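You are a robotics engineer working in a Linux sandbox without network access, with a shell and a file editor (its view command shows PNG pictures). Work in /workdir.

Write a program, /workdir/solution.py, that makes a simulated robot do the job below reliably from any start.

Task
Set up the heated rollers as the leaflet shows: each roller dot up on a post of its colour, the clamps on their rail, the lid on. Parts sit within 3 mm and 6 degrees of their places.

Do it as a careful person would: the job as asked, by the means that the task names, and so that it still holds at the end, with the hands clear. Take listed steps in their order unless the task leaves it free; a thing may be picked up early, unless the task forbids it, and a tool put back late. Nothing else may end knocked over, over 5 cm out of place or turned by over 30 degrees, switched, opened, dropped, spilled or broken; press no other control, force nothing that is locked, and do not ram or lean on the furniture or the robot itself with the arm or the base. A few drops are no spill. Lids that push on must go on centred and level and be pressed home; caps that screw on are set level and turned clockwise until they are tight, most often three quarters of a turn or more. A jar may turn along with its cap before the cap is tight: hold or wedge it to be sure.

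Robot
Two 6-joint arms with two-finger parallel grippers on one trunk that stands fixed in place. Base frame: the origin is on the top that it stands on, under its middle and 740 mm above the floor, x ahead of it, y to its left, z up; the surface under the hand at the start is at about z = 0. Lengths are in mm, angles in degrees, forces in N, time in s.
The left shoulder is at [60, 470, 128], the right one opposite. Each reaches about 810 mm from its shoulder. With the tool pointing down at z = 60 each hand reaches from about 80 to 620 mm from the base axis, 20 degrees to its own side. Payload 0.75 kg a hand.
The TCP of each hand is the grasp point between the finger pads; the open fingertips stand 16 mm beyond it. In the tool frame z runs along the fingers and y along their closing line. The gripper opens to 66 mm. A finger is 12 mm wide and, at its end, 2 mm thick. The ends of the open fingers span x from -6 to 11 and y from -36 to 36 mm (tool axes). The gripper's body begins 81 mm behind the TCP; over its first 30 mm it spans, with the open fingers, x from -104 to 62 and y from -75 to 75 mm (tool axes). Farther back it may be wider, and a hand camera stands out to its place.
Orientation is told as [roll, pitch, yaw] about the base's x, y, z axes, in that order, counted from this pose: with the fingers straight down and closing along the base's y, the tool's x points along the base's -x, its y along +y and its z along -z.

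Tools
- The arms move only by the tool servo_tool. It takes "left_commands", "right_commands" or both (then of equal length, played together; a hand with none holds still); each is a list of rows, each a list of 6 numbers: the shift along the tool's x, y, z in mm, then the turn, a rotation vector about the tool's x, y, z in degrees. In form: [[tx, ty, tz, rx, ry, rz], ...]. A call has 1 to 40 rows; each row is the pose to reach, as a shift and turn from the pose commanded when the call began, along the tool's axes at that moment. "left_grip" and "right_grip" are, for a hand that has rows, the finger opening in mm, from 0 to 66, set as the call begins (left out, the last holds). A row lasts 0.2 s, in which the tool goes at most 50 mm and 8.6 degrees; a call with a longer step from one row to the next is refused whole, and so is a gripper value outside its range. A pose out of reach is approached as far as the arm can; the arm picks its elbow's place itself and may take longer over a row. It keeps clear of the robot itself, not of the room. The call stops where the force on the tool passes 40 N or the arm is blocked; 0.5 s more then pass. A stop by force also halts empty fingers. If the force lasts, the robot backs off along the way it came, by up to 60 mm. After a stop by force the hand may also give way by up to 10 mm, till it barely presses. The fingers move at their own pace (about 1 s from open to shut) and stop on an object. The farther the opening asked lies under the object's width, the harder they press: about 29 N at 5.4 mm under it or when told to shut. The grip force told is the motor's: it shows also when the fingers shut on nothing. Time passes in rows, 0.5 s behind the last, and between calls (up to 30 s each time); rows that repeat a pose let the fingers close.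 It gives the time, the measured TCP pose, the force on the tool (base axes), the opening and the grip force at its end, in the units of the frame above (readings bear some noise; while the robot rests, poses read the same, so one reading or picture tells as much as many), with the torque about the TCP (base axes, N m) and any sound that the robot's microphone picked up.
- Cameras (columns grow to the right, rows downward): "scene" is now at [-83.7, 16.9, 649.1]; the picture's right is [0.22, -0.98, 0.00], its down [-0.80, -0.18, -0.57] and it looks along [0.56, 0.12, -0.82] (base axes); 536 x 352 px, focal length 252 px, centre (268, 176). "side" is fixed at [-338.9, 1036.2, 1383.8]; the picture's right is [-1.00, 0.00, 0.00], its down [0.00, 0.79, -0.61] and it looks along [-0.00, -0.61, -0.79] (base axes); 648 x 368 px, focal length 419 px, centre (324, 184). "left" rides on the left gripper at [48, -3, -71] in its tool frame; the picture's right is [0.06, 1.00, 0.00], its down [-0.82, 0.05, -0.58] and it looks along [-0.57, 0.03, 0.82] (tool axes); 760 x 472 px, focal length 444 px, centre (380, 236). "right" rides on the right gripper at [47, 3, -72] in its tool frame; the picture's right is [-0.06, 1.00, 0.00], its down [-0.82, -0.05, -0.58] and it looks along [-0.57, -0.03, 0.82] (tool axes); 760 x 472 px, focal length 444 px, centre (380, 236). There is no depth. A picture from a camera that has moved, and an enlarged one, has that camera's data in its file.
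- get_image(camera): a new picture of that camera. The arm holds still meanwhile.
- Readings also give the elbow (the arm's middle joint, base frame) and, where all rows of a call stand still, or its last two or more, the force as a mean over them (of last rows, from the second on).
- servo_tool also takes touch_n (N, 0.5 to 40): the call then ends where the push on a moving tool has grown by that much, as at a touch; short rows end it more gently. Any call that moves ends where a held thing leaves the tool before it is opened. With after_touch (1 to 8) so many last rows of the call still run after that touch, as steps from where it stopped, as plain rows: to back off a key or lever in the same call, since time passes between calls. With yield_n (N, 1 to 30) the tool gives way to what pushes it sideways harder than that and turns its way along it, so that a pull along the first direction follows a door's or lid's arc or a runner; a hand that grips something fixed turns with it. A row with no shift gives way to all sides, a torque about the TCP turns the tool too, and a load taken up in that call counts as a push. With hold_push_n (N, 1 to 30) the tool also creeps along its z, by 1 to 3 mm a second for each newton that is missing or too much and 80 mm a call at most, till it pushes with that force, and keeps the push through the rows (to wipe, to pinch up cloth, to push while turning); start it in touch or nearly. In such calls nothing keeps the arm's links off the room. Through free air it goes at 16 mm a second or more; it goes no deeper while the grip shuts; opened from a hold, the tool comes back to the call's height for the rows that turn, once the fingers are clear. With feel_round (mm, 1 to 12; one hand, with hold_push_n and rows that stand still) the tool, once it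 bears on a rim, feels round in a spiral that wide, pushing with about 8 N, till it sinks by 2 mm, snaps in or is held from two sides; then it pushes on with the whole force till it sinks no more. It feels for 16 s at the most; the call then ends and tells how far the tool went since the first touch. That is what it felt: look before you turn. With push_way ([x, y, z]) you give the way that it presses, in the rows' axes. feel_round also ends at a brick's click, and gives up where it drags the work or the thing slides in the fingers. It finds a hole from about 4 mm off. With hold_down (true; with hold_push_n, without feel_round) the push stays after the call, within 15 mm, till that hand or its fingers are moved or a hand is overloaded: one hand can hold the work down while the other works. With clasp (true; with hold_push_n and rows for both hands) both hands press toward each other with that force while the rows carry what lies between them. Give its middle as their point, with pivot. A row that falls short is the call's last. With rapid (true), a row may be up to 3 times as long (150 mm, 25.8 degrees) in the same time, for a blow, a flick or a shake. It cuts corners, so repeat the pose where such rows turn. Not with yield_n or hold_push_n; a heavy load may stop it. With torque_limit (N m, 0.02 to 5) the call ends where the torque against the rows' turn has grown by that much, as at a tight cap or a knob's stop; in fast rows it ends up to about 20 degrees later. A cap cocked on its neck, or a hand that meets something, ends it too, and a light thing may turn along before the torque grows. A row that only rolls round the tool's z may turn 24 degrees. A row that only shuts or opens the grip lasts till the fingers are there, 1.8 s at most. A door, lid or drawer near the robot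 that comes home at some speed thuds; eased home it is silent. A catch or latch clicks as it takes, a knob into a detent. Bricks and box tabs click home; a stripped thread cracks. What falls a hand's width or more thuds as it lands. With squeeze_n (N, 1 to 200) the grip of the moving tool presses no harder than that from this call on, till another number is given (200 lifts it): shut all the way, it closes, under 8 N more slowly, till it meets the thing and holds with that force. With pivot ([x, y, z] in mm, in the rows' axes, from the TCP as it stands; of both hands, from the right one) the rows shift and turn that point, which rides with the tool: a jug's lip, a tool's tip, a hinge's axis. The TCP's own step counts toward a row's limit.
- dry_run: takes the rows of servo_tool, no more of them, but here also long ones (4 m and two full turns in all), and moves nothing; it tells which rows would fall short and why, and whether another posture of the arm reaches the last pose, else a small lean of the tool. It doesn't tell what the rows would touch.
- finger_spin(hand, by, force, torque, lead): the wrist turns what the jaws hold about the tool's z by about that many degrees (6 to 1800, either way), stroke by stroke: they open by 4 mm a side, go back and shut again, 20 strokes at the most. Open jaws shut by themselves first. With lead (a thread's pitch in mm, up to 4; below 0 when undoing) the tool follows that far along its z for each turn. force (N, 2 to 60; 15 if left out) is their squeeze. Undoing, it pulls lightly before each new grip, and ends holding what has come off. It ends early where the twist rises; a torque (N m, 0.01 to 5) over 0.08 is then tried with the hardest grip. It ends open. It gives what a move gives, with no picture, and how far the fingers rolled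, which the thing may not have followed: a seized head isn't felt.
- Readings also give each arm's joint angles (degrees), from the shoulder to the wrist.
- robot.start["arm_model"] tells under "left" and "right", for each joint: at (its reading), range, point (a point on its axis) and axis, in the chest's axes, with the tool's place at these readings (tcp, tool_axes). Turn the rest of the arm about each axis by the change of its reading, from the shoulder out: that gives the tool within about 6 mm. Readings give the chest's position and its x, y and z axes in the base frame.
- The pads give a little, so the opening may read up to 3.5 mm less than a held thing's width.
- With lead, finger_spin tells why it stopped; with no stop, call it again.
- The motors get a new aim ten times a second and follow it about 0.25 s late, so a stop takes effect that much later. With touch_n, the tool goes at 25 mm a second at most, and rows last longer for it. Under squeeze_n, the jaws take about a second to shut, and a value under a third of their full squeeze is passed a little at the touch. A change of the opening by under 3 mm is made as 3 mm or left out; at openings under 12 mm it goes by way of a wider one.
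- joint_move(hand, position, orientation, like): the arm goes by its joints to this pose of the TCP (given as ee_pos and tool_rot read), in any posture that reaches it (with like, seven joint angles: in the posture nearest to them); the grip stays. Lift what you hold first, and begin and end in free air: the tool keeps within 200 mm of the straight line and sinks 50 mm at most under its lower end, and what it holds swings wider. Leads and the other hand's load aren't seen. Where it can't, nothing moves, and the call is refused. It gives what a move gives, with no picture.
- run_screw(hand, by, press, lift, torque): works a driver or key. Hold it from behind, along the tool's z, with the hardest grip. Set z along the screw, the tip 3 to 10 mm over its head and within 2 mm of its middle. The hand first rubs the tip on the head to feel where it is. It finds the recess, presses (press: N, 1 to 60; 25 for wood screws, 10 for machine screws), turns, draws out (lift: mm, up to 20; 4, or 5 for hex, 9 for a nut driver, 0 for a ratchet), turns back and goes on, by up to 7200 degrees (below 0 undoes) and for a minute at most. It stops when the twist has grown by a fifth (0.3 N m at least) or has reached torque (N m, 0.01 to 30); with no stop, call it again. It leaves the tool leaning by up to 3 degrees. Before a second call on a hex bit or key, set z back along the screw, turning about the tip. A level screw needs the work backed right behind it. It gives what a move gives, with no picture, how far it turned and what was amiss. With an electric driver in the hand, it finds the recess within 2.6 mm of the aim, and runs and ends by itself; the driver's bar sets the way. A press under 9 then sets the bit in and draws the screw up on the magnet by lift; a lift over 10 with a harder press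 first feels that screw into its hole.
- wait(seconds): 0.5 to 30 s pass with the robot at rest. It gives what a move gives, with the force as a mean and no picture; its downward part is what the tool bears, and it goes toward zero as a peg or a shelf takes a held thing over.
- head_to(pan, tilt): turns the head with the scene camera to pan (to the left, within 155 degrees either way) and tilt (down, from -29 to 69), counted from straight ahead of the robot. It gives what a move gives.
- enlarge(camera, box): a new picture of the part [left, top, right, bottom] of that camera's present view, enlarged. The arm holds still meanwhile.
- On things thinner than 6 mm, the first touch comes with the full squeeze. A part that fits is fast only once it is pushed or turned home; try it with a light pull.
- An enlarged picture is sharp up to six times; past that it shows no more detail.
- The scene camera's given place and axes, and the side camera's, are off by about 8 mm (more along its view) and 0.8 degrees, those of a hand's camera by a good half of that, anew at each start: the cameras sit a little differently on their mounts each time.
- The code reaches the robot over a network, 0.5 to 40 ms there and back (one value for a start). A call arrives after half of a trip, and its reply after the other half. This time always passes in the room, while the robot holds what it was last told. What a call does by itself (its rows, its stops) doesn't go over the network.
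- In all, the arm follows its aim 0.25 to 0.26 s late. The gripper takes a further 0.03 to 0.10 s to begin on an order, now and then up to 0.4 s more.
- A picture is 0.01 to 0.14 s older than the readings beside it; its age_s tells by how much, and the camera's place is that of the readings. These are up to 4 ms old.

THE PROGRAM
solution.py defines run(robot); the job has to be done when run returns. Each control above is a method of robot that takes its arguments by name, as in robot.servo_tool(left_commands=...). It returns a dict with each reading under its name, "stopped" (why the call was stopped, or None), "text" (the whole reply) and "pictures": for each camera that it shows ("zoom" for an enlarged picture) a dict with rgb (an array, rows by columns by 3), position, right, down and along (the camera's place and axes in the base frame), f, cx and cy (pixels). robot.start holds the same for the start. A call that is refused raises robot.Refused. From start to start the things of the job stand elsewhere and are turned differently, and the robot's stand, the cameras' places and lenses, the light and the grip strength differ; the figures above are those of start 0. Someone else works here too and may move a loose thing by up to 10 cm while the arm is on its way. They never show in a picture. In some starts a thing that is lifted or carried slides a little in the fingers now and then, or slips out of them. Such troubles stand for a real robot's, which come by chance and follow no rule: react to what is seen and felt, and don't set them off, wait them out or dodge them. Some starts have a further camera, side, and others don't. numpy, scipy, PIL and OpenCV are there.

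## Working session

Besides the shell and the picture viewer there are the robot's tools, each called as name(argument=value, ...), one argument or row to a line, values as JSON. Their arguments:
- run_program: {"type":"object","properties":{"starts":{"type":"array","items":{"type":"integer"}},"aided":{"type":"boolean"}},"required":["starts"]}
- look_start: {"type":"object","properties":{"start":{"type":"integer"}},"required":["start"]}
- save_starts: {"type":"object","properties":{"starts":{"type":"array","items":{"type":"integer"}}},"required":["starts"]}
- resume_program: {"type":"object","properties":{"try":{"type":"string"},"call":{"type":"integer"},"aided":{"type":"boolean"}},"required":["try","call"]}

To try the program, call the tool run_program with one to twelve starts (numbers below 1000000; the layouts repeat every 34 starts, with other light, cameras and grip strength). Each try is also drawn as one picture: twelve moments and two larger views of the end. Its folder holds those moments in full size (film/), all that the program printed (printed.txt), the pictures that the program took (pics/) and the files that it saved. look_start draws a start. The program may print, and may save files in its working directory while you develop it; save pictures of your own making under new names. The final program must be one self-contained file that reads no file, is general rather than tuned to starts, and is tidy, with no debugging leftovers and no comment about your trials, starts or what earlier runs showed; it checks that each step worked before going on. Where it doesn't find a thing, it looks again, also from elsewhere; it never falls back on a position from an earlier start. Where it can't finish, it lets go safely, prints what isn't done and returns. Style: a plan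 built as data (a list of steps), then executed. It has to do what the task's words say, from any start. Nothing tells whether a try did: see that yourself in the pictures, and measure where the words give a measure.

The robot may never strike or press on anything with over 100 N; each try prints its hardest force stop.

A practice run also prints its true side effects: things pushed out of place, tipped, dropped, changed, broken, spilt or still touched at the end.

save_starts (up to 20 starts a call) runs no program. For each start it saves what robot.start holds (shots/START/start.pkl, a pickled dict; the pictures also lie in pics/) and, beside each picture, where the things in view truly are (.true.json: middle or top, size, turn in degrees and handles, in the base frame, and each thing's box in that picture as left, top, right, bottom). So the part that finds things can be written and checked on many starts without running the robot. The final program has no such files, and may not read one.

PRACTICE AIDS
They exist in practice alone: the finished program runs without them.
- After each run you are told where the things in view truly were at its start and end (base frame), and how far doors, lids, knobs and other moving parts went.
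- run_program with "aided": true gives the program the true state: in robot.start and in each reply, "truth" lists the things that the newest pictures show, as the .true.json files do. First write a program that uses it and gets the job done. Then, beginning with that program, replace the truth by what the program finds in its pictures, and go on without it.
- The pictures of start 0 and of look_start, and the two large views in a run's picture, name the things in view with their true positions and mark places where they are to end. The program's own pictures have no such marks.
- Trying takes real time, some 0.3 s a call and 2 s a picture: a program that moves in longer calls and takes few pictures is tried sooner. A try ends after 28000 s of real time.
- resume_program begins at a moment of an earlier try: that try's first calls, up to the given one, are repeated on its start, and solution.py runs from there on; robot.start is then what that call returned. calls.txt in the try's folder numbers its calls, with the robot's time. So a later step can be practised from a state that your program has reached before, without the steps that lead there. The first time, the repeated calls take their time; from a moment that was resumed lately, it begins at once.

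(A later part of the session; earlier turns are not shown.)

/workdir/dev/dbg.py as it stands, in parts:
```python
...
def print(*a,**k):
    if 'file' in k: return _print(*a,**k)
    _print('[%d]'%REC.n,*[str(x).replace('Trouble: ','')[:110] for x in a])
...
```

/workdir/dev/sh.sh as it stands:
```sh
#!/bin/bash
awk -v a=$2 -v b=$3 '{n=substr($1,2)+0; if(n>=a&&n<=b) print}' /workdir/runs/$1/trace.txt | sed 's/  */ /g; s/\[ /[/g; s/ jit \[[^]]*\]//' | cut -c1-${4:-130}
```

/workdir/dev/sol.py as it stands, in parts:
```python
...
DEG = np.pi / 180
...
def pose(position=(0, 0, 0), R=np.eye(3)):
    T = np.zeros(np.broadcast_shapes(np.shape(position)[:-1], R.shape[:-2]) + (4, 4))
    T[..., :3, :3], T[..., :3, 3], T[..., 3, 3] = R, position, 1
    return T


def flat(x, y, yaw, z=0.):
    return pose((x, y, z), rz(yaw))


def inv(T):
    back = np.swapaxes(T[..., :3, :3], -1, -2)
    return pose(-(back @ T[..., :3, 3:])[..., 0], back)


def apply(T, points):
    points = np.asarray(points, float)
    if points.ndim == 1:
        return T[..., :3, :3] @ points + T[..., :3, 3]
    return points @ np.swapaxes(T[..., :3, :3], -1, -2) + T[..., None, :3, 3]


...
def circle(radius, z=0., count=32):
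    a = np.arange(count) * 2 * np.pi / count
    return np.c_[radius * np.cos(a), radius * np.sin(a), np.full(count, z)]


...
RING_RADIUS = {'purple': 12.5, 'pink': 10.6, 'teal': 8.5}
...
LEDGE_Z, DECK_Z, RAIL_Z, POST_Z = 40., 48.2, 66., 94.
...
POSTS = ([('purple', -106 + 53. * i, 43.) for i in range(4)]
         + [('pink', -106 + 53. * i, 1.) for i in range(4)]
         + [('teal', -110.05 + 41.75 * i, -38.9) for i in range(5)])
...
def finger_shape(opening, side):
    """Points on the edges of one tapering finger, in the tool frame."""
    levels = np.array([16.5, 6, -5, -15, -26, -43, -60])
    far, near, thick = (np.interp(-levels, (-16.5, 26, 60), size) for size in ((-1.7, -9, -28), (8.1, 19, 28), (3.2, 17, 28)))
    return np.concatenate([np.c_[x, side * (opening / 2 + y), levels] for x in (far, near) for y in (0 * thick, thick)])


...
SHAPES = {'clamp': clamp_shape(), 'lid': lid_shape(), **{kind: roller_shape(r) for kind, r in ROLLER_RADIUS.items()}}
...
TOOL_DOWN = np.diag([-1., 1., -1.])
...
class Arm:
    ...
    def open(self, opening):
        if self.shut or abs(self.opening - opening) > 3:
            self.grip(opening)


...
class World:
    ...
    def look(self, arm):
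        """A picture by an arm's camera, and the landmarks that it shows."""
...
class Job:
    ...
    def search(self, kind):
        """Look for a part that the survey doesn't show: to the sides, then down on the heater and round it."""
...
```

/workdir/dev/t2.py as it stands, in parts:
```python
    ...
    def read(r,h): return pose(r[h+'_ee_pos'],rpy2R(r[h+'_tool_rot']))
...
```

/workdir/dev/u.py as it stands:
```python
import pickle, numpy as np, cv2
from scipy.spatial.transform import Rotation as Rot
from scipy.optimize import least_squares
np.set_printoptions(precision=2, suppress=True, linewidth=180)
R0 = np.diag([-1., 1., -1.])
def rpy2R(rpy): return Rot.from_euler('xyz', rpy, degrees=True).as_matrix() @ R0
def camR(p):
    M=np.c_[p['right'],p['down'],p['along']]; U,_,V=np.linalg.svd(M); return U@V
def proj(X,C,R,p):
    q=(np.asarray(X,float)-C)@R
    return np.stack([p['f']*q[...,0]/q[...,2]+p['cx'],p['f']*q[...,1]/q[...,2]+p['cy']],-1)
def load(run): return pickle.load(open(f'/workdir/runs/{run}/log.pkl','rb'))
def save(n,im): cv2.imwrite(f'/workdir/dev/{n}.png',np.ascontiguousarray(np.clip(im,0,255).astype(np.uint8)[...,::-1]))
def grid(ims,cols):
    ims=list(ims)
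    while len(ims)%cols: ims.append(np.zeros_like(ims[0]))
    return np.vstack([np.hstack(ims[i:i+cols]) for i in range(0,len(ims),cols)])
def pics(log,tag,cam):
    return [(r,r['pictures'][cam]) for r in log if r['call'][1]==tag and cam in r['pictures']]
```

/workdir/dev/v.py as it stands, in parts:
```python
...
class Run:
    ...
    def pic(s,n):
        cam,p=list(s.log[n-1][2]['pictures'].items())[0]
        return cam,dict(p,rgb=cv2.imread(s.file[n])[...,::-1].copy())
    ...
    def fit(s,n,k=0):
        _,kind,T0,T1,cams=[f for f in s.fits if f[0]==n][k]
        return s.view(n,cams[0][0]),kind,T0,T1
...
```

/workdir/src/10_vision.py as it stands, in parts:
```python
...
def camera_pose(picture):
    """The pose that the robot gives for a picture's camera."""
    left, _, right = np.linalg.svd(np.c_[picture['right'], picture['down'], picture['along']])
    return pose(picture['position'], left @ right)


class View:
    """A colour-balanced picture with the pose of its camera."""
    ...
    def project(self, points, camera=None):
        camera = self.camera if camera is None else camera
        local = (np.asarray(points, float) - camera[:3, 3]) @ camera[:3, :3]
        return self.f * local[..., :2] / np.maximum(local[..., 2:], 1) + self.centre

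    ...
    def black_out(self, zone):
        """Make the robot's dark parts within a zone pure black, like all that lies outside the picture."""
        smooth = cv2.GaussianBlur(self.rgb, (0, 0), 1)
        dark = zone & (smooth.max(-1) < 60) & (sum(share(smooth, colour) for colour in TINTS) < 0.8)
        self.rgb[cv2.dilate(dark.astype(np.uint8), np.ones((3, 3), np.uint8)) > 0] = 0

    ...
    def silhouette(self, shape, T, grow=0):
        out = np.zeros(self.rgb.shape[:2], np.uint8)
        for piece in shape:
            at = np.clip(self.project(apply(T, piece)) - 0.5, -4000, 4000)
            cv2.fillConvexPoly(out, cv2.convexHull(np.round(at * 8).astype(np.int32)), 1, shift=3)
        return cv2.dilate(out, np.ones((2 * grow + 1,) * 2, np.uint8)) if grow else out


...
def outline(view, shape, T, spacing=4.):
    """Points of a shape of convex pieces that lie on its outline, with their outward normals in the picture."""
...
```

View /workdir/dev/g.png

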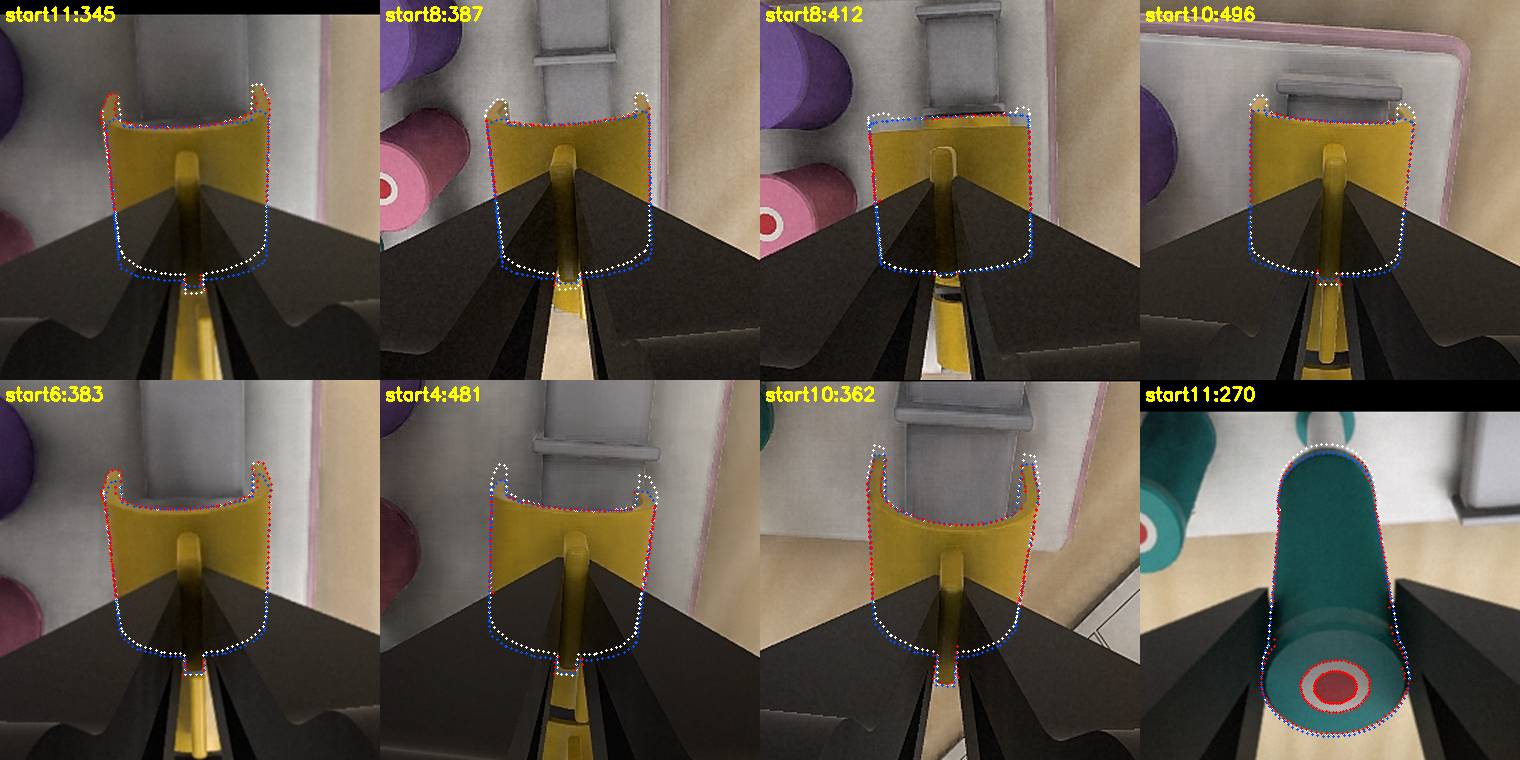

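```bash
cd /workdir/dev && cat > h3.py <<'EOF'
# dataset of in-hand views
from v import *
R=pickle.load(open('h1.pkl','rb')); runs={}; D=[]
for name,n,kind,res,_,T0,T1,frame,opening in R:
    if name not in runs: runs={name:Run(name)}
    r=runs[name]; cam,p=r.pic(n)
    grips=[i+1 for i,l in enumerate(r.log[:n]) if l[1].get(cam+'_grip')==0.]
    first=not any(x[0]==name and grips[-1]<x[1]<n for x in R)
    st=pickle.load(open('/workdir/shots/%s/start.pkl'%r.dir.split('start')[-1],'rb'))
    Rm=Rotation.from_euler('xyz',st[cam+'_tool_rot'],degrees=True).as_matrix()
    mount=inv(pose(st[cam+'_ee_pos'],Rm@TOOL_DOWN))@camera_pose(st['pictures'][cam])
    v=r.fit(n)[0]; lens=View(st['pictures'][cam],mount)
    v.black_out(lens.silhouette([finger_shape(opening,s) for s in(1,-1)],np.eye(4),22)>0)
    if first or kind=='clamp':
        v.rgb=np.clip(v.rgb,0,255).round().astype(np.uint8)
        D.append((name,n,kind,first,v,T0,frame))
pickle.dump(D,open('/tmp/held.pkl','wb')); print(len(D))
for kind in ('clamp','teal','pink','purple'):
    F={(d[0],d[1]) for d in D if d[3] and d[2]==kind}
    a=np.array([x[3][0][3] for x in R if (x[0],x[1]) in F]); b=np.array([max(x[3],key=lambda y:y[0])[3] for x in R if (x[0],x[1]) in F])
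    print(kind,len(a),'first',np.sort(a).round(0)[[0,1,2,3,5,8,len(a)//2,-9,-6,-4,-3,-2,-1]],'\n best',np.sort(b).round(0)[[0,1,2,3,5,8,len(a)//2,-9,-6,-4,-3,-2,-1]])
EOF
python h3.py; ../dev/sh.sh 021_start1 300 360 120
```

```text
394
clamp 86 first [-6. -6. -5. -4. -3. -2. -0.  1.  1.  1.  1.  1.  2.] 
 best [-6. -4. -4. -3. -2. -1. -0.  1.  1.  1.  2.  3.  4.]
teal 78 first [-8. -2. -2. -1. -1. -1. -0. -0. -0.  0.  0.  0.  0.] 
 best [-8. -3. -2. -2. -1. -1. -0.  0.  0.  0.  0.  0.  1.]
pink 66 first [-3. -2. -2. -1. -0. -0.  0.  0.  0.  0.  0.  1.  1.] 
 best [-3. -3. -2. -1. -0. -0.  0.  0.  0.  0.  0.  1.  1.]
purple 66 first [-2. -1. -1. -1. -1. -0. -0.  0.  0.  0.  0.  0.  2.] 
 best [-1. -1. -1. -1. -1. -0. -0.  0.  0.  0.  0.  0.  0.]
[300 431s] travel r [366.3 -414.8 98.6] lean 10 q [4. -5. 122. 10. 61. -79.] miss [-0.4 0.1 1.4]
[301 432s] grip 15.0 -> 14.7 0.1
[302 432s] look r marks 0 found 0 heater 0 res 0.0/0.0 H [282. 95.2 -21.1]
[302 432s] fit clamp agree 102 d [0.4 0.5 0.8] [0.5 -0.3 -3.3] at [335.9 -382. 21.7]
[302 432s] fit clamp agree 100 d [-1.4 1. 0.9] [0.6 -0.2 -3.3] at [335.9 -382. 21.8]
[302 432s] cover 0.83
[302 432s] PICK ('clamp', 109.0, -46.5) r at [336. -381.8 2.8] lean 11 w 3.0
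[303 435s] glide r z67 miss [-0.7 1.3 0.8] rot [0.1 0.3 -0.3] F [0.1 -0.2 1.9]
[304 435s] cover 0.78
[305 436s] glide r z49 miss [0.2 0.5 0.4] rot [-0.1 -0.2 0.2] F [0.3 -0.7 1.2]
[306 437s] grip 0 -> 2.2 27.0
[307 439s] glide r z129 miss [1.3 1.1 1.1] rot [-0. -0.4 -0.4] F [1.1 -0.4 -2.3]
[307 439s] PUT ('clamp', 109.0, -46.5) home [367.1 13.2 94.8] lean 10
[308 443s] travel r [349.1 -33.5 219.8] lean 10 q [56. 29. 50. 1. 92. -14.] miss [-1.3 -0.2 1. ]
[309 443s] look r marks 7 found 6 heater 6 res 0.0/0.1 H [282. 95.2 -21.1]
[309 443s] fit clamp agree 179 d [-1. -0. 1.] [0.2 -0. 0.7] at [346.9 -35.5 194.4]
[309 443s] cover 0.78
[310 446s] glide r z125 miss [-1.2 0.1 -3.6] rot [-0.2 -0.1 -0.1] F [4. 6. 1.5]
[311 446s] look r marks 1 found 1 heater 1 res 0.0/0.0 H [282. 95.2 -21.1]
[311 446s] fit clamp agree 171 d [-0.6 -0.3 0.9] [0.2 -0.7 -0. ] at [365.7 12.3 95.1]
[311 446s] cover 0.79
[312 447s] glide r z121 miss [0.4 0.8 6.1] rot [0.3 -0.2 -0.1] F [-4. -5.4 -1.6]
[313 448s] glide r z121 miss [0.7 0.8 1.9] rot [0.2 -0.2 -0.1] F [-1.7 -3.9 0.2]
[314 449s] glide r z121 miss [0.5 0.3 1.8] rot [0.1 -0.1 -0.1] F [-0.4 -0.5 -1. ]
[315 451s] glide r z95 miss [0.3 -0.5 17.3] rot [0.9 -0.8 0.4] F [-2.4 -4.9 15.5]
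[316 452s] glide r z124 miss [0.3 1.1 5.1] rot [0.3 -0. -0.2] F [0.4 -0.2 -2. ]
[317 454s] glide r z124 miss [0.7 1.3 8.5] rot [0.6 -0.3 -0.2] F [0.8 1.2 0.2]
[318 454s] look r marks 1 found 1 heater 1 res 0.0/0.0 H [282. 95.2 -21.1]
[318 454s] fit clamp agree 172 d [0.1 -0. -0. ] [0.3 0.4 0.1] at [367.4 14.1 106.4]
[318 454s] cover 0.78
[319 455s] glide r z121 miss [0.6 0.2 -5.5] rot [-0.2 0.1 -0.1] F [2. 2.2 -0.4]
[320 456s] glide r z121 miss [-2. -1.6 -2.7] rot [-0.9 0.5 0. ] F [0.3 -0.6 -1.6]
[321 457s] glide r z121 miss [-0.5 0.4 -1. ] rot [-0.2 0. 0. ] F [2.5 5.2 0.4]
[322 459s] glide r z95 miss [0.3 -0.5 17.2] rot [1.2 -0.7 -0. ] F [-3.2 -5.3 18. ]
[323 460s] glide r z124 miss [-1.7 -2.3 -4.9] rot [-0.8 0.5 -0. ] F [-0.6 -0.8 -2.5]
[324 462s] glide r z124 miss [-1.7 -3. 1.1] rot [-0.5 0.2 -0.1] F [1.4 2.1 0.7]
[325 462s] look r marks 1 found 1 heater 1 res 0.0/0.0 H [282. 95.2 -21.1]
[325 462s] fit clamp agree 176 d [-0. 0. 0.1] [-0.2 0.3 -0.1] at [365.1 9.4 99.2]
[325 462s] cover 0.76
[326 463s] glide r z121 miss [-0.4 1.1 1.3] rot [0.3 -0.2 -0.1] F [-2.2 -2.5 -0.9]
[327 464s] glide r z121 miss [0.5 -0.5 0.4] rot [0.1 0. -0.1] F [-4. -5.4 -1. ]
[328 466s] glide r z95 miss [2.6 2.1 16.8] rot [1.5 -1.2 0. ] F [-0.6 -0.8 14.7]
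[329 467s] glide r z123 miss [-0.9 -1. -0.8] rot [0. -0. 0.1] F [0.3 0.2 -2.2]
[330 468s] glide r z124 miss [0.6 0.1 2.9] rot [0.4 -0.4 -0.3] F [2.7 5.9 1.6]
[331 468s] look r marks 1 found 1 heater 1 res 0.0/0.0 H [282. 95.2 -21.1]
[331 468s] fit clamp agree 174 d [0. -0.1 -0. ] [0.2 0.1 -0.1] at [367.6 12.8 100.8]
[331 468s] cover 0.76
[332 470s] glide r z121 miss [0.6 -1.2 -2.2] rot [-0.4 0.1 0. ] F [2.9 4.7 0.5]
[333 471s] glide r z121 miss [-0.1 0.7 0.6] rot [-0.1 -0.2 0. ] F [0.3 0.1 -1.8]
[334 472s] glide r z95 miss [-0.4 2. 16.6] rot [1.3 -0.6 -0.1] F [-2. -2.8 14.1]
[335 473s] glide r z123 miss [0.6 0.9 2.9] rot [0. 0. -0.1] F [-0.9 -1. -1.6]
[336 475s] glide r z124 miss [0. 0.1 6.9] rot [0.2 -0.3 -0.2] F [2.4 4.9 1. ]
[337 475s] look r marks 1 found 1 heater 1 res 0.0/0.0 H [282. 95.2 -21.1]
[337 475s] fit clamp agree 176 d [-0.4 0. 0.4] [-0.4 -0.3 -0.1] at [366.9 12.6 105.3]
[337 475s] cover 0.79
[338 476s] glide r z120 miss [0.9 -1.2 -1.3] rot [0. -0.3 -0.2] F [0.8 0.1 1.1]
[339 477s] glide r z120 miss [-0.8 -0.3 -1.8] rot [-0.3 0.3 0.3] F [-2.6 -4.5 -1. ]
[340 478s] glide r z120 miss [0. -1. -1.7] rot [-0.5 0.1 -0.3] F [-0.6 -0.1 -1.4]
[341 479s] glide r z120 miss [0.2 -0.6 -1.7] rot [-0.4 -0. -0.3] F [1.5 2.1 -0.8]
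[342 481s] glide r z94 miss [1.5 4. 16.8] rot [2. -1.1 0.1] F [-3.5 -4.6 11.9]
[343 482s] glide r z123 miss [-0.1 0.2 2.5] rot [-0. 0. -0.1] F [0.3 0.1 -2.3]
[344 484s] glide r z123 miss [0.7 -0.1 3.8] rot [-0. -0.2 -0.2] F [3.3 5.6 1.3]
[345 484s] look r marks 1 found 1 heater 1 res 0.0/0.0 H [282. 95.2 -21.1]
[345 484s] fit clamp agree 174 d [0.2 -0.2 -0.1] [0.2 0.3 0.1] at [367.8 12.6 101.6]
[345 484s] cover 0.75
[346 485s] glide r z120 miss [-0.5 0.4 -3.9] rot [-0.3 0.2 -0.2] F [4.3 7.6 0.2]
[347 486s] glide r z94 miss [-0.8 -0.6 10.9] rot [0.3 -0.2 -0.2] F [1.1 3.3 6.2]
[348 488s] glide r z117 miss [0.1 -0.8 -4.6] rot [-0.3 0.1 -0.4] F [0.2 0.9 -1.9]
[348 488s] TROUBLE the clamp part does not go in
[349 489s] glide r z179 miss [0.3 -0.9 1.1] rot [0.1 -0. -0.4] F [-4.9 -6.3 -2.3]
[358 496s] fit lid agree 115 d [0.4 1.3 -0.1] [0. 0. 0.2] at [346.3 394.2 52.4]
[358 496s] SURVEY H [282. 95.2 -21.1] missing {} scene [2.3 2.3 21.8 -0.2 -0.4 -0.7] [('clamp', array([70.4, -246.7, 2. 
[358 496s] PUT ('clamp', 109.0, -46.5) home [367.3 14.9 92.5] lean 10
[359 502s] travel r [348.8 -31.6 217.5] lean 10 q [56. 29. 51. 1. 91. -13.] miss [0. 0.1 0. ]
[360 502s] look r marks 7 found 6 heater 6 res 0.1/0.1 H [282.1 95.2 -21.1]
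[360 502s] fit clamp agree 175 d [0.3 0.4 -0.7] [-0.4 0.4 0.2] at [347.8 -33.7 191.3]
[360 502s] cover 0.78
```

```bash
cd /workdir/dev && ../dev/sh.sh 021_start1 360 412 110 | grep -v cover; cat > h4.py <<'EOF'
# held clamp with the rail model drawn in
from v import *
import re
ims=[]
for spec in sys.argv[1:]:
    name,ns=spec.split(':'); r=Run(name); tr=open(r.dir+'/trace.txt').read()
    for n in map(int,ns.split(',')):
        v,kind,T0,T1=r.fit(n)
        h=[float(x) for x in re.search(r'\[%d \d+s\]\s+look.* H \[(.*?)\]'%n,tr).group(1).split()]; H=flat(h[0],h[1],h[2]*DEG)
        im=np.clip(v.rgb*1.2,0,255).astype(np.uint8)
        def dots(P,c):
            for q in v.project(P): cv2.circle(im,tuple(np.round(q-.5).astype(int)),1,c,-1)
        for x in (-10,10): dots(apply(H,[(109+x,y,RAIL_Z) for y in np.arange(-62,62.1,2)]),(255,0,0))
        for y in np.arange(-62,63,31): dots(apply(H,[(109+x,y,RAIL_Z+2) for x in np.arange(-12,12.1,2)]),(0,0,255))
        for k,x,y in POSTS: dots(apply(H,circle(RING_RADIUS[k],DECK_Z,12)+(x,y,0)),(0,255,0)); dots(apply(H,circle(5,DECK_Z+62,12)+(x,y,0)),(0,255,255))
        pts,_=outline(v,SHAPES[kind],T1,6); dots(apply(T1,pts),(255,255,255))
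        cv2.putText(im,name[4:]+':%d'%n,(5,20),0,.6,(255,255,0),2); ims.append(im)
while len(ims)%2: ims.append(ims[0]*0)
save('g',grid(ims,2))
EOF
python h4.py 021_start1:309,311,318,337
```

```text
[360 502s] look r marks 7 found 6 heater 6 res 0.1/0.1 H [282.1 95.2 -21.1]
[360 502s] fit clamp agree 175 d [0.3 0.4 -0.7] [-0.4 0.4 0.2] at [347.8 -33.7 191.3]
[361 504s] glide r z124 miss [-0.3 -2.5 -2.9] rot [-0.6 0.3 -0.1] F [4.1 5.7 1. ]
[362 504s] look r marks 1 found 1 heater 1 res 0.0/0.0 H [282.1 95.2 -21.1]
[362 504s] fit clamp agree 175 d [-0.5 -0.1 0.9] [0. -0.6 -0.2] at [366.4 9.7 95.8]
[363 506s] glide r z120 miss [0.9 -0.6 3.6] rot [0.3 -0.2 0.1] F [-2.9 -5.6 -1.1]
[364 507s] glide r z120 miss [0.2 0.7 1.2] rot [0.1 -0.4 0.1] F [0.2 0.1 1.1]
[365 508s] glide r z120 miss [0. -0.7 -2.8] rot [-0.4 0.1 0.1] F [-2.6 -2.1 0. ]
[366 509s] glide r z120 miss [0.3 0.9 1.2] rot [0.5 -0.2 -0. ] F [3.5 5.7 0.1]
[367 511s] glide r z94 miss [-0.3 -1.1 16.8] rot [1. -0.7 -0.1] F [-2.9 -3. 15.2]
[368 512s] glide r z123 miss [-0.3 -1.4 1.3] rot [0.1 -0.1 -0.1] F [1. 2.1 -0.4]
[369 513s] glide r z123 miss [0.4 -0.9 9.9] rot [0.7 -0.6 -0.1] F [2. 3. 2.1]
[370 513s] look r marks 1 found 1 heater 1 res 0.0/0.0 H [282.1 95.1 -21.1]
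[370 513s] fit clamp agree 175 d [-0. -0. -0.] [0.2 -0. 0.1] at [367.4 12. 108. ]
[371 515s] glide r z120 miss [1.1 -0.2 3.8] rot [0.6 -0.3 -0.1] F [-0.3 0.8 0.5]
[372 516s] glide r z120 miss [-0.3 0.4 0.7] rot [0.3 -0.2 0.1] F [-2. -2.8 0.5]
[373 518s] glide r z94 miss [3.3 2.8 16.9] rot [1.6 -1.3 -0. ] F [-0.6 -1.6 15.9]
[374 519s] glide r z123 miss [1.4 0.1 1. ] rot [0.3 -0.1 -0.1] F [0.3 0.7 -1.5]
[375 520s] glide r z123 miss [0.8 -1.1 1.5] rot [0.5 -0.2 -0.1] F [4.1 5.4 0.4]
[376 520s] look r marks 1 found 1 heater 1 res 0.0/0.0 H [282.1 95.1 -21.1]
[376 520s] fit clamp agree 175 d [0.1 -0. 0. ] [0. -0.1 -0.1] at [368. 11.7 99.6]
[377 522s] glide r z120 miss [0.2 0.5 9.4] rot [0.5 -0.5 0.2] F [-4.4 -6.1 -1.8]
[378 523s] glide r z120 miss [0.8 1.5 1.8] rot [0.3 -0.3 0.2] F [0.7 1.2 1.9]
[379 524s] glide r z120 miss [0.4 -1.7 0.2] rot [-0.3 0.3 -0. ] F [3.8 7.3 1.6]
[380 525s] glide r z120 miss [0.8 -2. 0.1] rot [-0.4 0.1 -0.1] F [0.2 1.1 -0.6]
[381 527s] glide r z94 miss [3.1 1.5 17.2] rot [1.6 -1.2 0.2] F [0.7 -0.9 12.1]
[382 528s] glide r z123 miss [0.5 1.1 6.6] rot [0.4 -0.3 0. ] F [0.3 0.9 -1.9]
[383 529s] glide r z123 miss [-0.1 1.1 9.3] rot [0.5 -0.4 0.3] F [2.2 3.8 1. ]
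[384 529s] look r marks 1 found 1 heater 1 res 0.0/0.0 H [282.1 95.2 -21.1]
[384 529s] fit clamp agree 147 d [0.2 0.1 -0.4] [0.7 0.3 0.8] at [366.8 14. 106.9]
[385 531s] glide r z121 miss [0.1 -1. -5.1] rot [-0.2 0.1 0.5] F [4.5 6.3 0.6]
[386 532s] glide r z121 miss [-1.9 -3. -4.2] rot [-0.9 0.4 0.1] F [0.2 0.1 -3. ]
[387 533s] glide r z121 miss [1. -0.6 2.2] rot [0. -0.1 -0.5] F [-2.5 -3.3 -1. ]
[388 534s] glide r z121 miss [-0.2 -2. -0.5] rot [-0.4 0.1 0. ] F [-1.2 -0.3 0. ]
[389 536s] glide r z95 miss [2. 1.9 13.9] rot [1.7 -1. 0. ] F [3.3 4. 11.6]
[390 537s] glide r z120 miss [-1.3 -1.1 1.1] rot [-0.4 0.5 0.1] F [-0.2 0. -1.8]
[391 538s] glide r z124 miss [-0.1 -3.4 3.3] rot [-0.4 -0. 0.1] F [2. 4. 1.]
[392 538s] look r marks 1 found 1 heater 1 res 0.0/0.0 H [282.1 95.2 -21.1]
[392 538s] fit clamp agree 145 d [0. -0.3 -0.1] [-0.2 10.2 -0.7] at [365.9 6.6 101.8]
[393 541s] glide r z120 miss [0.8 -1.4 -1.1] rot [-0.3 -0.1 0.1] F [3. 5.1 -0.1]
[394 542s] glide r z120 miss [0.7 -1.2 0.1] rot [-0.3 -0.1 0.1] F [0.8 0. -1.2]
[395 543s] glide r z120 miss [-0.2 1.1 2.8] rot [0.4 0.1 0.1] F [-2.8 -3.1 -0.9]
[396 544s] glide r z120 miss [1.1 0.9 2.5] rot [0.4 -0.2 0.1] F [0.5 -0.5 0.4]
[397 546s] glide r z94 miss [2.2 -1.7 16.2] rot [0.9 -1.3 0. ] F [-2.9 -6.5 15.6]
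[398 547s] glide r z122 miss [-0.6 2.4 -0.9] rot [0. -0.3 0.3] F [0.5 0.4 -2.5]
[399 548s] glide r z123 miss [2.2 -0.1 2. ] rot [0.2 -0.2 -0. ] F [0.3 1.1 0.7]
[400 548s] look r marks 1 found 1 heater 1 res 0.0/0.0 H [282.1 95.2 -21.1]
[400 548s] fit clamp agree 153 d [0.4 0.2 -0.5] [-0.3 0.7 0. ] at [369. 12.8 99.6]
[401 550s] glide r z121 miss [-0.1 -1.5 -3.4] rot [-0.6 0.1 -0. ] F [3. 5.8 -0.1]
[402 551s] glide r z121 miss [0.2 -0.9 -0.3] rot [0. 0.1 0.1] F [0.5 0.5 -1.9]
[403 552s] glide r z121 miss [1.5 0.9 0.3] rot [0.4 -0.2 0. ] F [0.1 0.2 -0.2]
[404 553s] glide r z121 miss [1.1 -2. -0.8] rot [-0.4 -0.2 0.1] F [-0.5 0.4 -0.4]
[405 554s] glide r z95 miss [2.7 -1.5 12.2] rot [0.1 -0.6 -0.1] F [-0.8 -5.5 11.3]
[406 556s] glide r z119 miss [-2.6 0.2 0.8] rot [-0.4 -0.2 0.5] F [0.8 1. -1.8]
[406 556s] TROUBLE the clamp part does not go in
[407 557s] glide r z180 miss [-1.3 -0.9 -0.2] rot [0. 0. 0.5] F [-0.4 0. -2.4]
[408 562s] travel r [335.2 -381.4 129.4] lean 11 q [12. -13. 123. 9. 65. -68.] miss [1.3 -0.3 3.2]
[409 563s] glide r z65 miss [0.1 -1.6 -2.2] rot [-0.3 0.4 0.2] F [0. 0.1 1.4]
[410 565s] glide r z49 miss [0.4 -0.3 0.6] rot [-0.1 -0.2 -0.1] F [-0.7 0.1 4.9]
[411 566s] grip 15.0 -> 15.4 0.1
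[412 568s] glide r z130 miss [-0.5 -1.6 0.4] rot [-0.3 -0.2 -0.2] F [0.1 -1.1 -1.7]
```

View /workdir/dev/g.png

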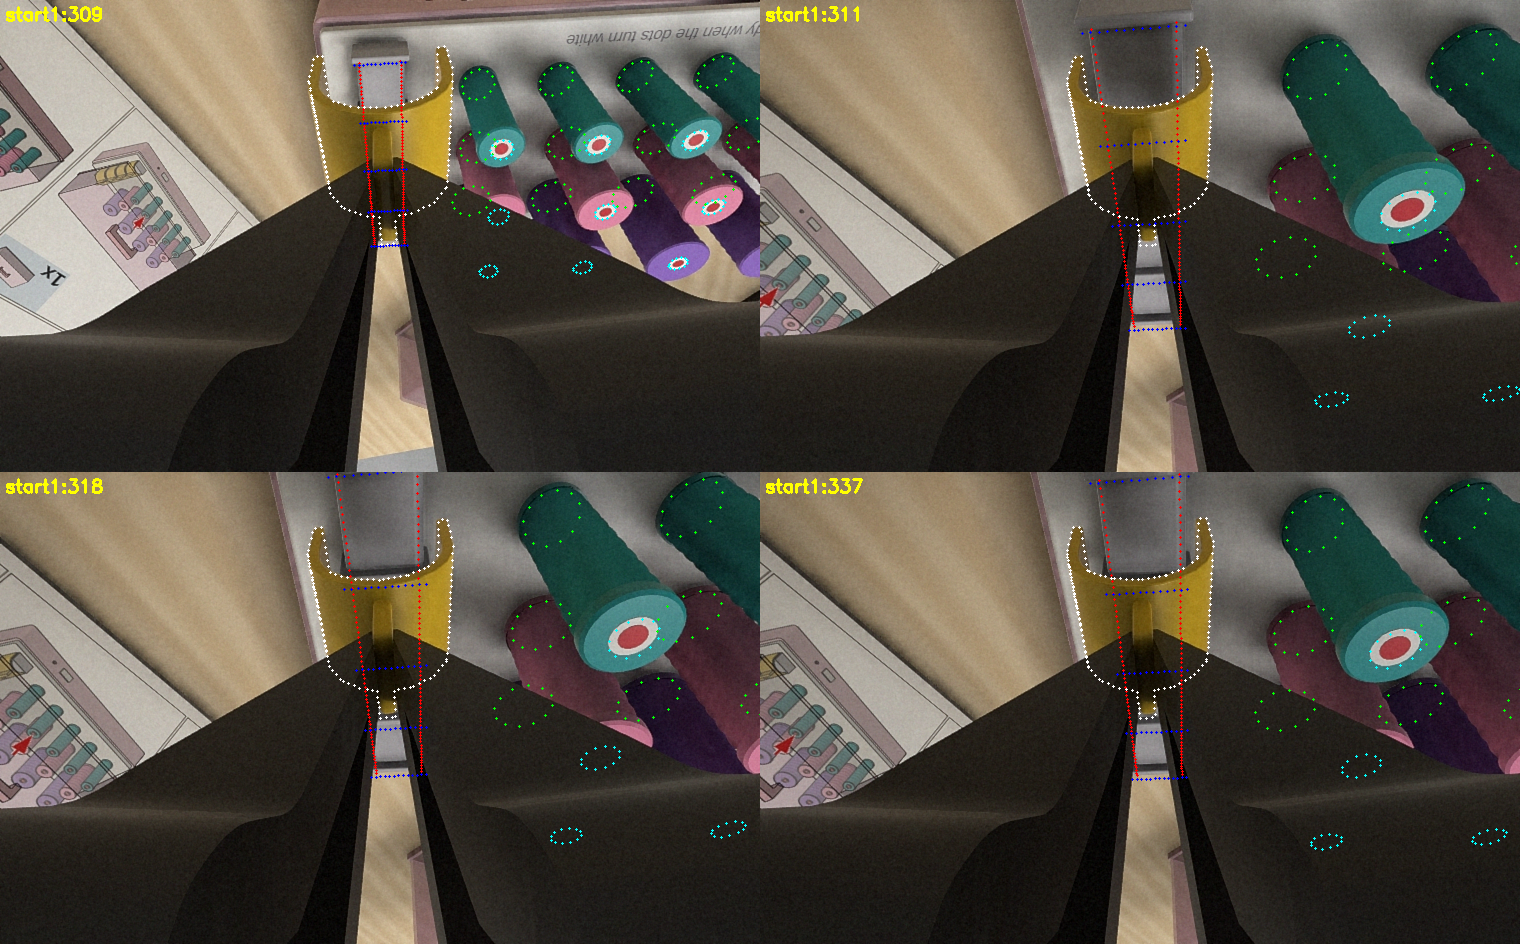

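```bash
cd /workdir && grep -l feel_round -r dev src 2>/dev/null; grep -l feel_round runs/*/calls.txt | head; ls runs | sed 's/_start.*//' | uniq -c | tr '\n' ' '; sed -n 313,317p runs/021_start1/calls.txt | cut -c1-250; grep -n "feel_round" -r dev | head -5 | cut -c1-260
```

```text
      1 002       1 003       3 004       1 005       2 006       1 007       7 008       2 010       2 012       1 013       1 014       3 015       3 016       2 017       3 018       5 019       6 020       8 021 313 448.3 s servo_tool
314 449.4 s servo_tool
315 450.9 s servo_tool
316 452.2 s servo_tool
317 453.6 s servo_tool
```

```bash
cd /workdir && cp solution.py /tmp/sol_keep.py && cat > solution.py <<'EOF'
import numpy as np
from scipy.spatial.transform import Rotation
def run(robot):
    s=robot.start
    arm='right' if s['right_grasp_force']>10 else 'left'
    R=Rotation.from_euler('xyz',s[arm+'_tool_rot'],degrees=True).as_matrix()@np.diag([-1.,1,-1])
    down=R.T@[0,0,-1.]
    print(s[arm+'_ee_pos'],s['time_s'])
    def show(r): print(r['time_s'],r[arm+'_ee_pos'],r[arm+'_force'],r['stopped'],[l for l in r['text'].split('\n') if not l.startswith(('left','right','chest','head','time'))])
    r=robot.servo_tool(**{arm+'_commands':[[0]*6]*10},hold_push_n=6,feel_round=4,push_way=down.tolist()); show(r)
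    robot.get_image(camera=arm)
    r=robot.servo_tool(**{arm+'_commands':[[0]*6]},**{arm+'_grip':15}); show(r)
    r=robot.servo_tool(**{arm+'_commands':[list(-down*k)+[0,0,0] for k in (10,25,50,50)]}); show(r)
    robot.get_image(camera=arm)
EOF
```

```text
(no output)
```

resume_program(
  try="021_start1",
  call=314,
)

```text
start 1: the program ran to its end; ended at 462 s after 5 calls; force stops 0; side effects: none; picture: runs/022_start1/film.png
truly, at the start (base frame, mm): roller heater middle [285.0, 93.0, 47.0], turned -21.0 degrees; large purple hair roller middle [281.0, -185.0, 35.0], turned 90.0 degrees; large purple hair roller middle [397.0, -235.0, 35.0], turned 90.0 degrees; large purple hair roller middle [339.0, -285.0, 35.0], turned 90.0 degrees; large purple hair roller middle [455.0, -335.0, 35.0], turned 90.0 degrees; medium pink hair roller middle [455.0, -185.0, 35.0], turned 90.0 degrees; medium pink hair roller middle [339.0, -235.0, 35.0], turned 90.0 degrees; medium pink hair roller middle [397.0, -285.0, 35.0], turned 90.0 degrees; medium pink hair roller middle [121.0, -345.0, 31.0], turned -145.0 degrees; small teal hair roller middle [339.0, -185.0, 35.0], turned 90.0 degrees; small teal hair roller middle [455.0, -235.0, 35.0], turned 90.0 degrees; small teal hair roller middle [267.0, -229.0, 35.0], turned 85.0 degrees; small teal hair roller middle [397.0, -335.0, 35.0], turned 90.0 degrees; small teal hair roller middle [397.0, -185.0, 35.0], turned 90.0 degrees; yellow roller clamp middle [74.0, -248.0, 19.0], turned 66.0 degrees; yellow roller clamp middle [339.0, -383.0, 23.0], turned -15.0 degrees
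truly, at the end (base frame, mm): roller heater middle [285.0, 94.0, 47.0], turned -21.0 degrees; large purple hair roller middle [252.0, 154.0, 79.0], turned 97.0 degrees; large purple hair roller middle [302.0, 135.0, 79.0], turned -65.0 degrees; large purple hair roller middle [351.0, 115.0, 79.0], turned 100.0 degrees; large purple hair roller middle [203.0, 173.0, 79.0], turned -170.0 degrees; medium pink hair roller middle [188.0, 134.0, 79.0], turned 158.0 degrees; medium pink hair roller middle [237.0, 115.0, 79.0], turned 110.0 degrees; medium pink hair roller middle [286.0, 96.0, 79.0], turned 130.0 degrees; medium pink hair roller middle [336.0, 76.0, 79.0], turned 72.0 degrees; small teal hair roller middle [169.0, 98.0, 79.0], turned 127.0 degrees; small teal hair roller middle [208.0, 82.0, 79.0], turned 147.0 degrees; small teal hair roller middle [286.0, 53.0, 79.0], turned 107.0 degrees; small teal hair roller middle [325.0, 37.0, 79.0], turned 145.0 degrees; small teal hair roller middle [247.0, 68.0, 79.0], turned 110.0 degrees; yellow roller clamp middle [74.0, -248.0, 19.0], turned 66.0 degrees; yellow roller clamp middle [371.0, 10.0, 67.0], turned -21.0 degrees
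[372.0, 13.9, 121.8] 449.4
459.4 [371.1, 10.7, 93.6] [2.4, 3.4, 4.7] stopped in row 10 (right hand): it sank and bears again, or is held from two sides; the commanded pose is now the measured one ['the right tool went since the first touch: [-1.8, -5.4, -17.9]', 'stopped in row 10 (right hand): it sank and bears again, or is held from two sides; the commanded pose is now the measured one']
461.1 [371.2, 10.9, 93.6] [-0.2, 0.2, 0.4] None []
462.4 [369.0, 7.4, 133.1] [0.6, -0.1, -1.7] None []
```

```bash
cd /workdir && cp /tmp/sol_keep.py solution.py; dev/sh.sh 021_start8 428 500 120 | grep -v -e cover -e SURVEY
```

```text
[430 612s] fit lid agree 127 d [0.4 1.1 -0.1] [-0. 0. -1.6] at [316.9 384.1 52.4]
[430 612s] PICK ('lid', 0.0, 0.0) l at [316.9 384.1 -0.1] lean 0 w 13.6
[431 618s] travel l [76.6 248. 159.5] lean 60 q [-114. 4. 118. 30. 107. -148.] miss [-0.9 0.2 -0.7]
[432 619s] grip 37.6 -> 37.3 0.1
[433 619s] look l marks 1 found 0 heater 0 res 0.0/0.0 H [288.3 36.8 -146.3]
[433 619s] fit lid agree 117 d [3. 0.7 1.9] [-0.2 0.2 -1.5] at [319.9 384.9 54.3]
[433 619s] PICK ('lid', 0.0, 0.0) l at [319.7 384.6 1.8] lean 0 w 13.6
[434 628s] glide l z126 miss [1.1 -0.9 2.8] rot [0.5 -0.3 -0. ] F [0.5 -0.4 1.9]
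[436 629s] glide l z108 miss [0.5 -0.1 0.1] rot [-0.1 -0.2 -0.1] F [1.1 0.3 1.8]
[437 630s] grip 0 -> 13.7 32.9
[438 633s] glide l z240 miss [-0.1 2.1 0. ] rot [0. -0.2 0.5] F [0.5 -0.8 -3.1]
[441 634s] fit lid agree 118 d [-0.7 0.3 -0.2] [0.1 -0. 1. ] at [319.2 387.1 187.3]
[441 634s] PUT ('lid', 0.0, 0.0) home [286.2 35.3 145.3] lean 0
[441 634s] PATH room 25 ends 48 25 fold 47
[442 640s] travel l [286.2 35.3 240.3] lean 0 q [-63. 28. 48. -1. 103. 85.] miss [-1.1 2. 1.3]
[443 641s] glide l z222 miss [2. 0.2 -0.2] rot [-0.2 -0.5 0.1] F [-3.2 7.5 -6.3]
[444 643s] glide l z197 miss [0.9 -1.5 -3.3] rot [0.5 -0.1 -0.1] F [4.8 -8.2 1.2]
[445 644s] glide l z167 miss [0.1 -0.7 0. ] rot [0.4 -0. -0.2] F [2.7 -8. -1.2]
[446 648s] glide l z143 miss [-0.5 -2.3 7.8] rot [-1.2 -0.9 -0.2] F [2.7 -7.5 10. ]
[447 649s] glide l z144 miss [-0. 0.1 6.1] rot [-0.4 -0.3 -0. ] F [0. -2.9 14.7]
[448 650s] relax [284.5 34.7 150.5] F [-0.3 -1.4 4.3]
[449 652s] glide l z167 miss [-3. -0.1 -7.3] rot [0.7 0.2 -0.5] F [-3.1 6. -3.1]
[450 653s] glide l z167 miss [3.6 1.4 0.7] rot [0.4 -0.2 0.4] F [-0.6 1.9 -4.6]
[451 654s] glide l z167 miss [0.3 -0.1 0.6] rot [0.2 0.1 0.1] F [-1.3 1.5 -4.4]
[452 658s] glide l z143 miss [4.9 -1.7 15.4] rot [-1.5 -1.3 0.1] F [5.1 -6.2 10.3]
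[453 660s] glide l z144 miss [-0. 0.2 13.6] rot [-1.2 -0.6 -0. ] F [1.2 -1.9 19. ]
[454 661s] relax [289.8 37.2 159. ] F [-2.7 3.9 -1.5]
[454 661s] TROUBLE the lid does not go down into its seat
[455 663s] glide l z245 miss [0.7 -0.9 -2.6] rot [-0.1 -0.1 -0.1] F [-3.8 5.9 -5.5]
[455 663s] PATH room 24 ends 24 49 fold 47
[456 668s] travel l [321.8 383. 240.2] lean 1 q [-18. -16. 105. -2. 89. 23.] miss [2.1 -2.3 -2.3]
[456 668s] PATH room 7 ends 49 7 fold 105
[457 671s] glide l z123 miss [0.4 -0.2 0.6] rot [-0.2 -0.5 -0. ] F [-0.7 -1.1 -1.2]
[458 672s] glide l z107 miss [0.5 -0.5 2.6] rot [-0.3 -0.3 0. ] F [-1. -2.5 5.6]
[459 674s] grip 37.6 -> 37.4 0.0
[460 676s] glide l z190 miss [-1.2 0.8 1.1] rot [0.1 0.2 0.1] F [-1. 0.3 -1.5]
[469 679s] fit lid agree 131 d [0.6 0.8 -0.1] [-0. 0.1 -3. ] at [321.4 387.5 52.4]
[469 679s] PICK ('lid', 0.0, 0.0) l at [321.3 387.4 -0.1] lean 0 w 13.6
[470 684s] travel l [81.1 251.3 159.5] lean 60 q [-113. 4. 119. 31. 107. -147.] miss [0.3 -1.2 1.9]
[471 684s] look l marks 1 found 0 heater 0 res 0.0/0.0 H [288.3 36.8 -146.3]
[471 684s] fit lid agree 117 d [3.1 0.7 2. ] [-0.3 0.1 -1.5] at [324.5 388.1 54.4]
[471 684s] PICK ('lid', 0.0, 0.0) l at [324.3 387.9 1.9] lean 0 w 13.6
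[472 693s] glide l z126 miss [0.1 -1.2 1.7] rot [-0. -0.4 -0.2] F [0.1 -1.3 2.2]
[474 695s] glide l z108 miss [0.5 -0.2 0.1] rot [-0.3 -0. 0. ] F [-0.3 -1.3 1.7]
[475 696s] grip 0 -> 13.7 33.0
[476 698s] glide l z240 miss [-1.5 1. 0.8] rot [-0. -0.1 0.2] F [0.6 -1.3 -4.6]
[479 700s] fit lid agree 112 d [-0.7 0.5 -1. ] [0.1 0.2 1.1] at [322.3 389.4 187.3]
[479 700s] PUT ('lid', 0.0, 0.0) home [290.8 38.4 144.9] lean 0
[479 700s] PATH room 25 ends 49 25 fold 47
[480 704s] travel l [290.8 38.4 239.9] lean 0 q [-62. 28. 46. -1. 103. -94.] miss [1.1 0.4 2.5]
[481 706s] glide l z222 miss [0.5 3.5 0.9] rot [0.5 -0.6 0.5] F [-3.4 7.7 -5.4]
[482 707s] glide l z197 miss [0.7 -1.5 -3.3] rot [0.3 -0. 0.2] F [3.3 -7.3 -0.2]
[483 708s] glide l z167 miss [-0.4 -1.4 -0.1] rot [-0.4 0.1 0. ] F [4. -7.5 0. ]
[484 712s] glide l z142 miss [3.4 0. 4.5] rot [-0.4 -0.8 0.2] F [3.4 -5.8 5.1]
[485 714s] glide l z144 miss [-0. 0.1 2.9] rot [-0.3 -0.2 -0. ] F [1.5 -0.1 7.8]
[486 715s] relax [292.8 41.3 146.7] F [-0.8 1.7 -1.7]
[487 716s] grip 37.6 -> 37.4 0.1
[488 717s] glide l z197 miss [0.9 0. -4. ] rot [0.1 -0.3 0.1] F [-2.8 4.6 -2. ]
[490 724s] travel l [448.2 154.5 198.7] lean 10 q [-35. 31. 51. -12. 98. 100.] miss [0.5 -0.3 5.3]
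[491 724s] GAPES False [1. 0. 0. 0. 0. 0. 1. 1.5 0. 0. 0. 0. 0. 0. 0. ] depth 0.08
[492 728s] travel l [220.3 149.7 154.7] lean 20 q [-64. -12. 119. 0. 50. -3.] miss [0. 1.7 -0.4]
[493 728s] GAPES False [0. 0. 0. 0. 0. 0. 0. 0. 0. 0. 0. 0. 0. 0. 0.] depth 0.05
```

```bash
cd /workdir && cat > solution.py <<'EOF'
import numpy as np
from scipy.spatial.transform import Rotation
def run(robot):
    s=robot.start
    arm='right' if s['right_grasp_force']>10 else 'left'
    R=Rotation.from_euler('xyz',s[arm+'_tool_rot'],degrees=True).as_matrix()@np.diag([-1.,1,-1])
    down=R.T@[0,0,-1.]
    print(s[arm+'_ee_pos'],s['time_s'])
    def show(r): print(r['time_s'],r[arm+'_ee_pos'],r[arm+'_force'],r['stopped'],[l for l in r['text'].split('\n') if 'first touch' in l])
    for i in range(2):
        r=robot.servo_tool(**{arm+'_commands':[[0]*6]*10},hold_push_n=6,feel_round=6,push_way=down.tolist()); show(r)
EOF
```

```text
(no output)
```

resume_program(
  try="021_start8",
  call=448,
)

```text
start 8: the program ran to its end; ended at 684 s after 2 calls; force stops 0; side effects: hr lid is still touched; picture: runs/023_start8/film.png
truly, at the start (base frame, mm): roller heater middle [288.0, 38.0, 47.0], turned -147.0 degrees; large purple hair roller middle [281.0, -185.0, 35.0], turned 90.0 degrees; large purple hair roller middle [397.0, -235.0, 35.0], turned 90.0 degrees; large purple hair roller middle [339.0, -285.0, 35.0], turned 90.0 degrees; large purple hair roller middle [455.0, -335.0, 35.0], turned 90.0 degrees; medium pink hair roller middle [455.0, -185.0, 35.0], turned 90.0 degrees; medium pink hair roller middle [339.0, -235.0, 35.0], turned 90.0 degrees; medium pink hair roller middle [397.0, -285.0, 35.0], turned 90.0 degrees; medium pink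 hair roller middle [194.0, -397.0, 31.0], turned 164.0 degrees; small teal hair roller middle [339.0, -185.0, 35.0], turned 90.0 degrees; small teal hair roller middle [455.0, -235.0, 35.0], turned 90.0 degrees; small teal hair roller middle [230.0, -201.0, 31.0], turned 62.0 degrees; small teal hair roller middle [397.0, -335.0, 35.0], turned 90.0 degrees; small teal hair roller middle [397.0, -185.0, 35.0], turned 90.0 degrees; yellow roller clamp middle [141.0, -309.0, 19.0], turned 151.0 degrees; yellow roller clamp middle [339.0, -383.0, 23.0], turned -15.0 degrees
truly, at the end (base frame, mm): roller heater middle [288.0, 38.0, 47.0], turned -147.0 degrees; large purple hair roller middle [312.0, 2.0, 79.0], turned 106.0 degrees; large purple hair roller middle [268.0, -27.0, 79.0], turned 107.0 degrees; large purple hair roller middle [356.0, 31.0, 79.0], turned 124.0 degrees; large purple hair roller middle [401.0, 59.0, 79.0], turned 128.0 degrees; medium pink hair roller middle [245.0, 7.0, 79.0], turned 124.0 degrees; medium pink hair roller middle [334.0, 66.0, 79.0], turned 136.0 degrees; medium pink hair roller middle [290.0, 37.0, 79.0], turned 153.0 degrees; medium pink hair roller middle [378.0, 95.0, 79.0], turned -31.0 degrees; small teal hair roller middle [289.0, 84.0, 79.0], turned 103.0 degrees; small teal hair roller middle [325.0, 107.0, 79.0], turned 154.0 degrees; small teal hair roller middle [359.0, 130.0, 79.0], turned 112.0 degrees; small teal hair roller middle [255.0, 61.0, 79.0], turned 108.0 degrees; small teal hair roller middle [220.0, 39.0, 79.0], turned 137.0 degrees; yellow roller clamp middle [222.0, -61.0, 67.0], turned -147.0 degrees; yellow roller clamp middle [172.0, 18.0, 67.0], turned 33.0 degrees
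[279.4, 29.9, 150.9] 650.4
667.2 [277.7, 33.3, 151.2] [-2.0, -2.8, 6.6] None ['the left tool went since the first touch: [-1.7, 3.2, 0.3]']
683.9 [278.9, 31.8, 149.4] [-4.3, 1.2, 3.2] None ['the left tool went since the first touch: [1.2, -1.5, -1.9]']
```

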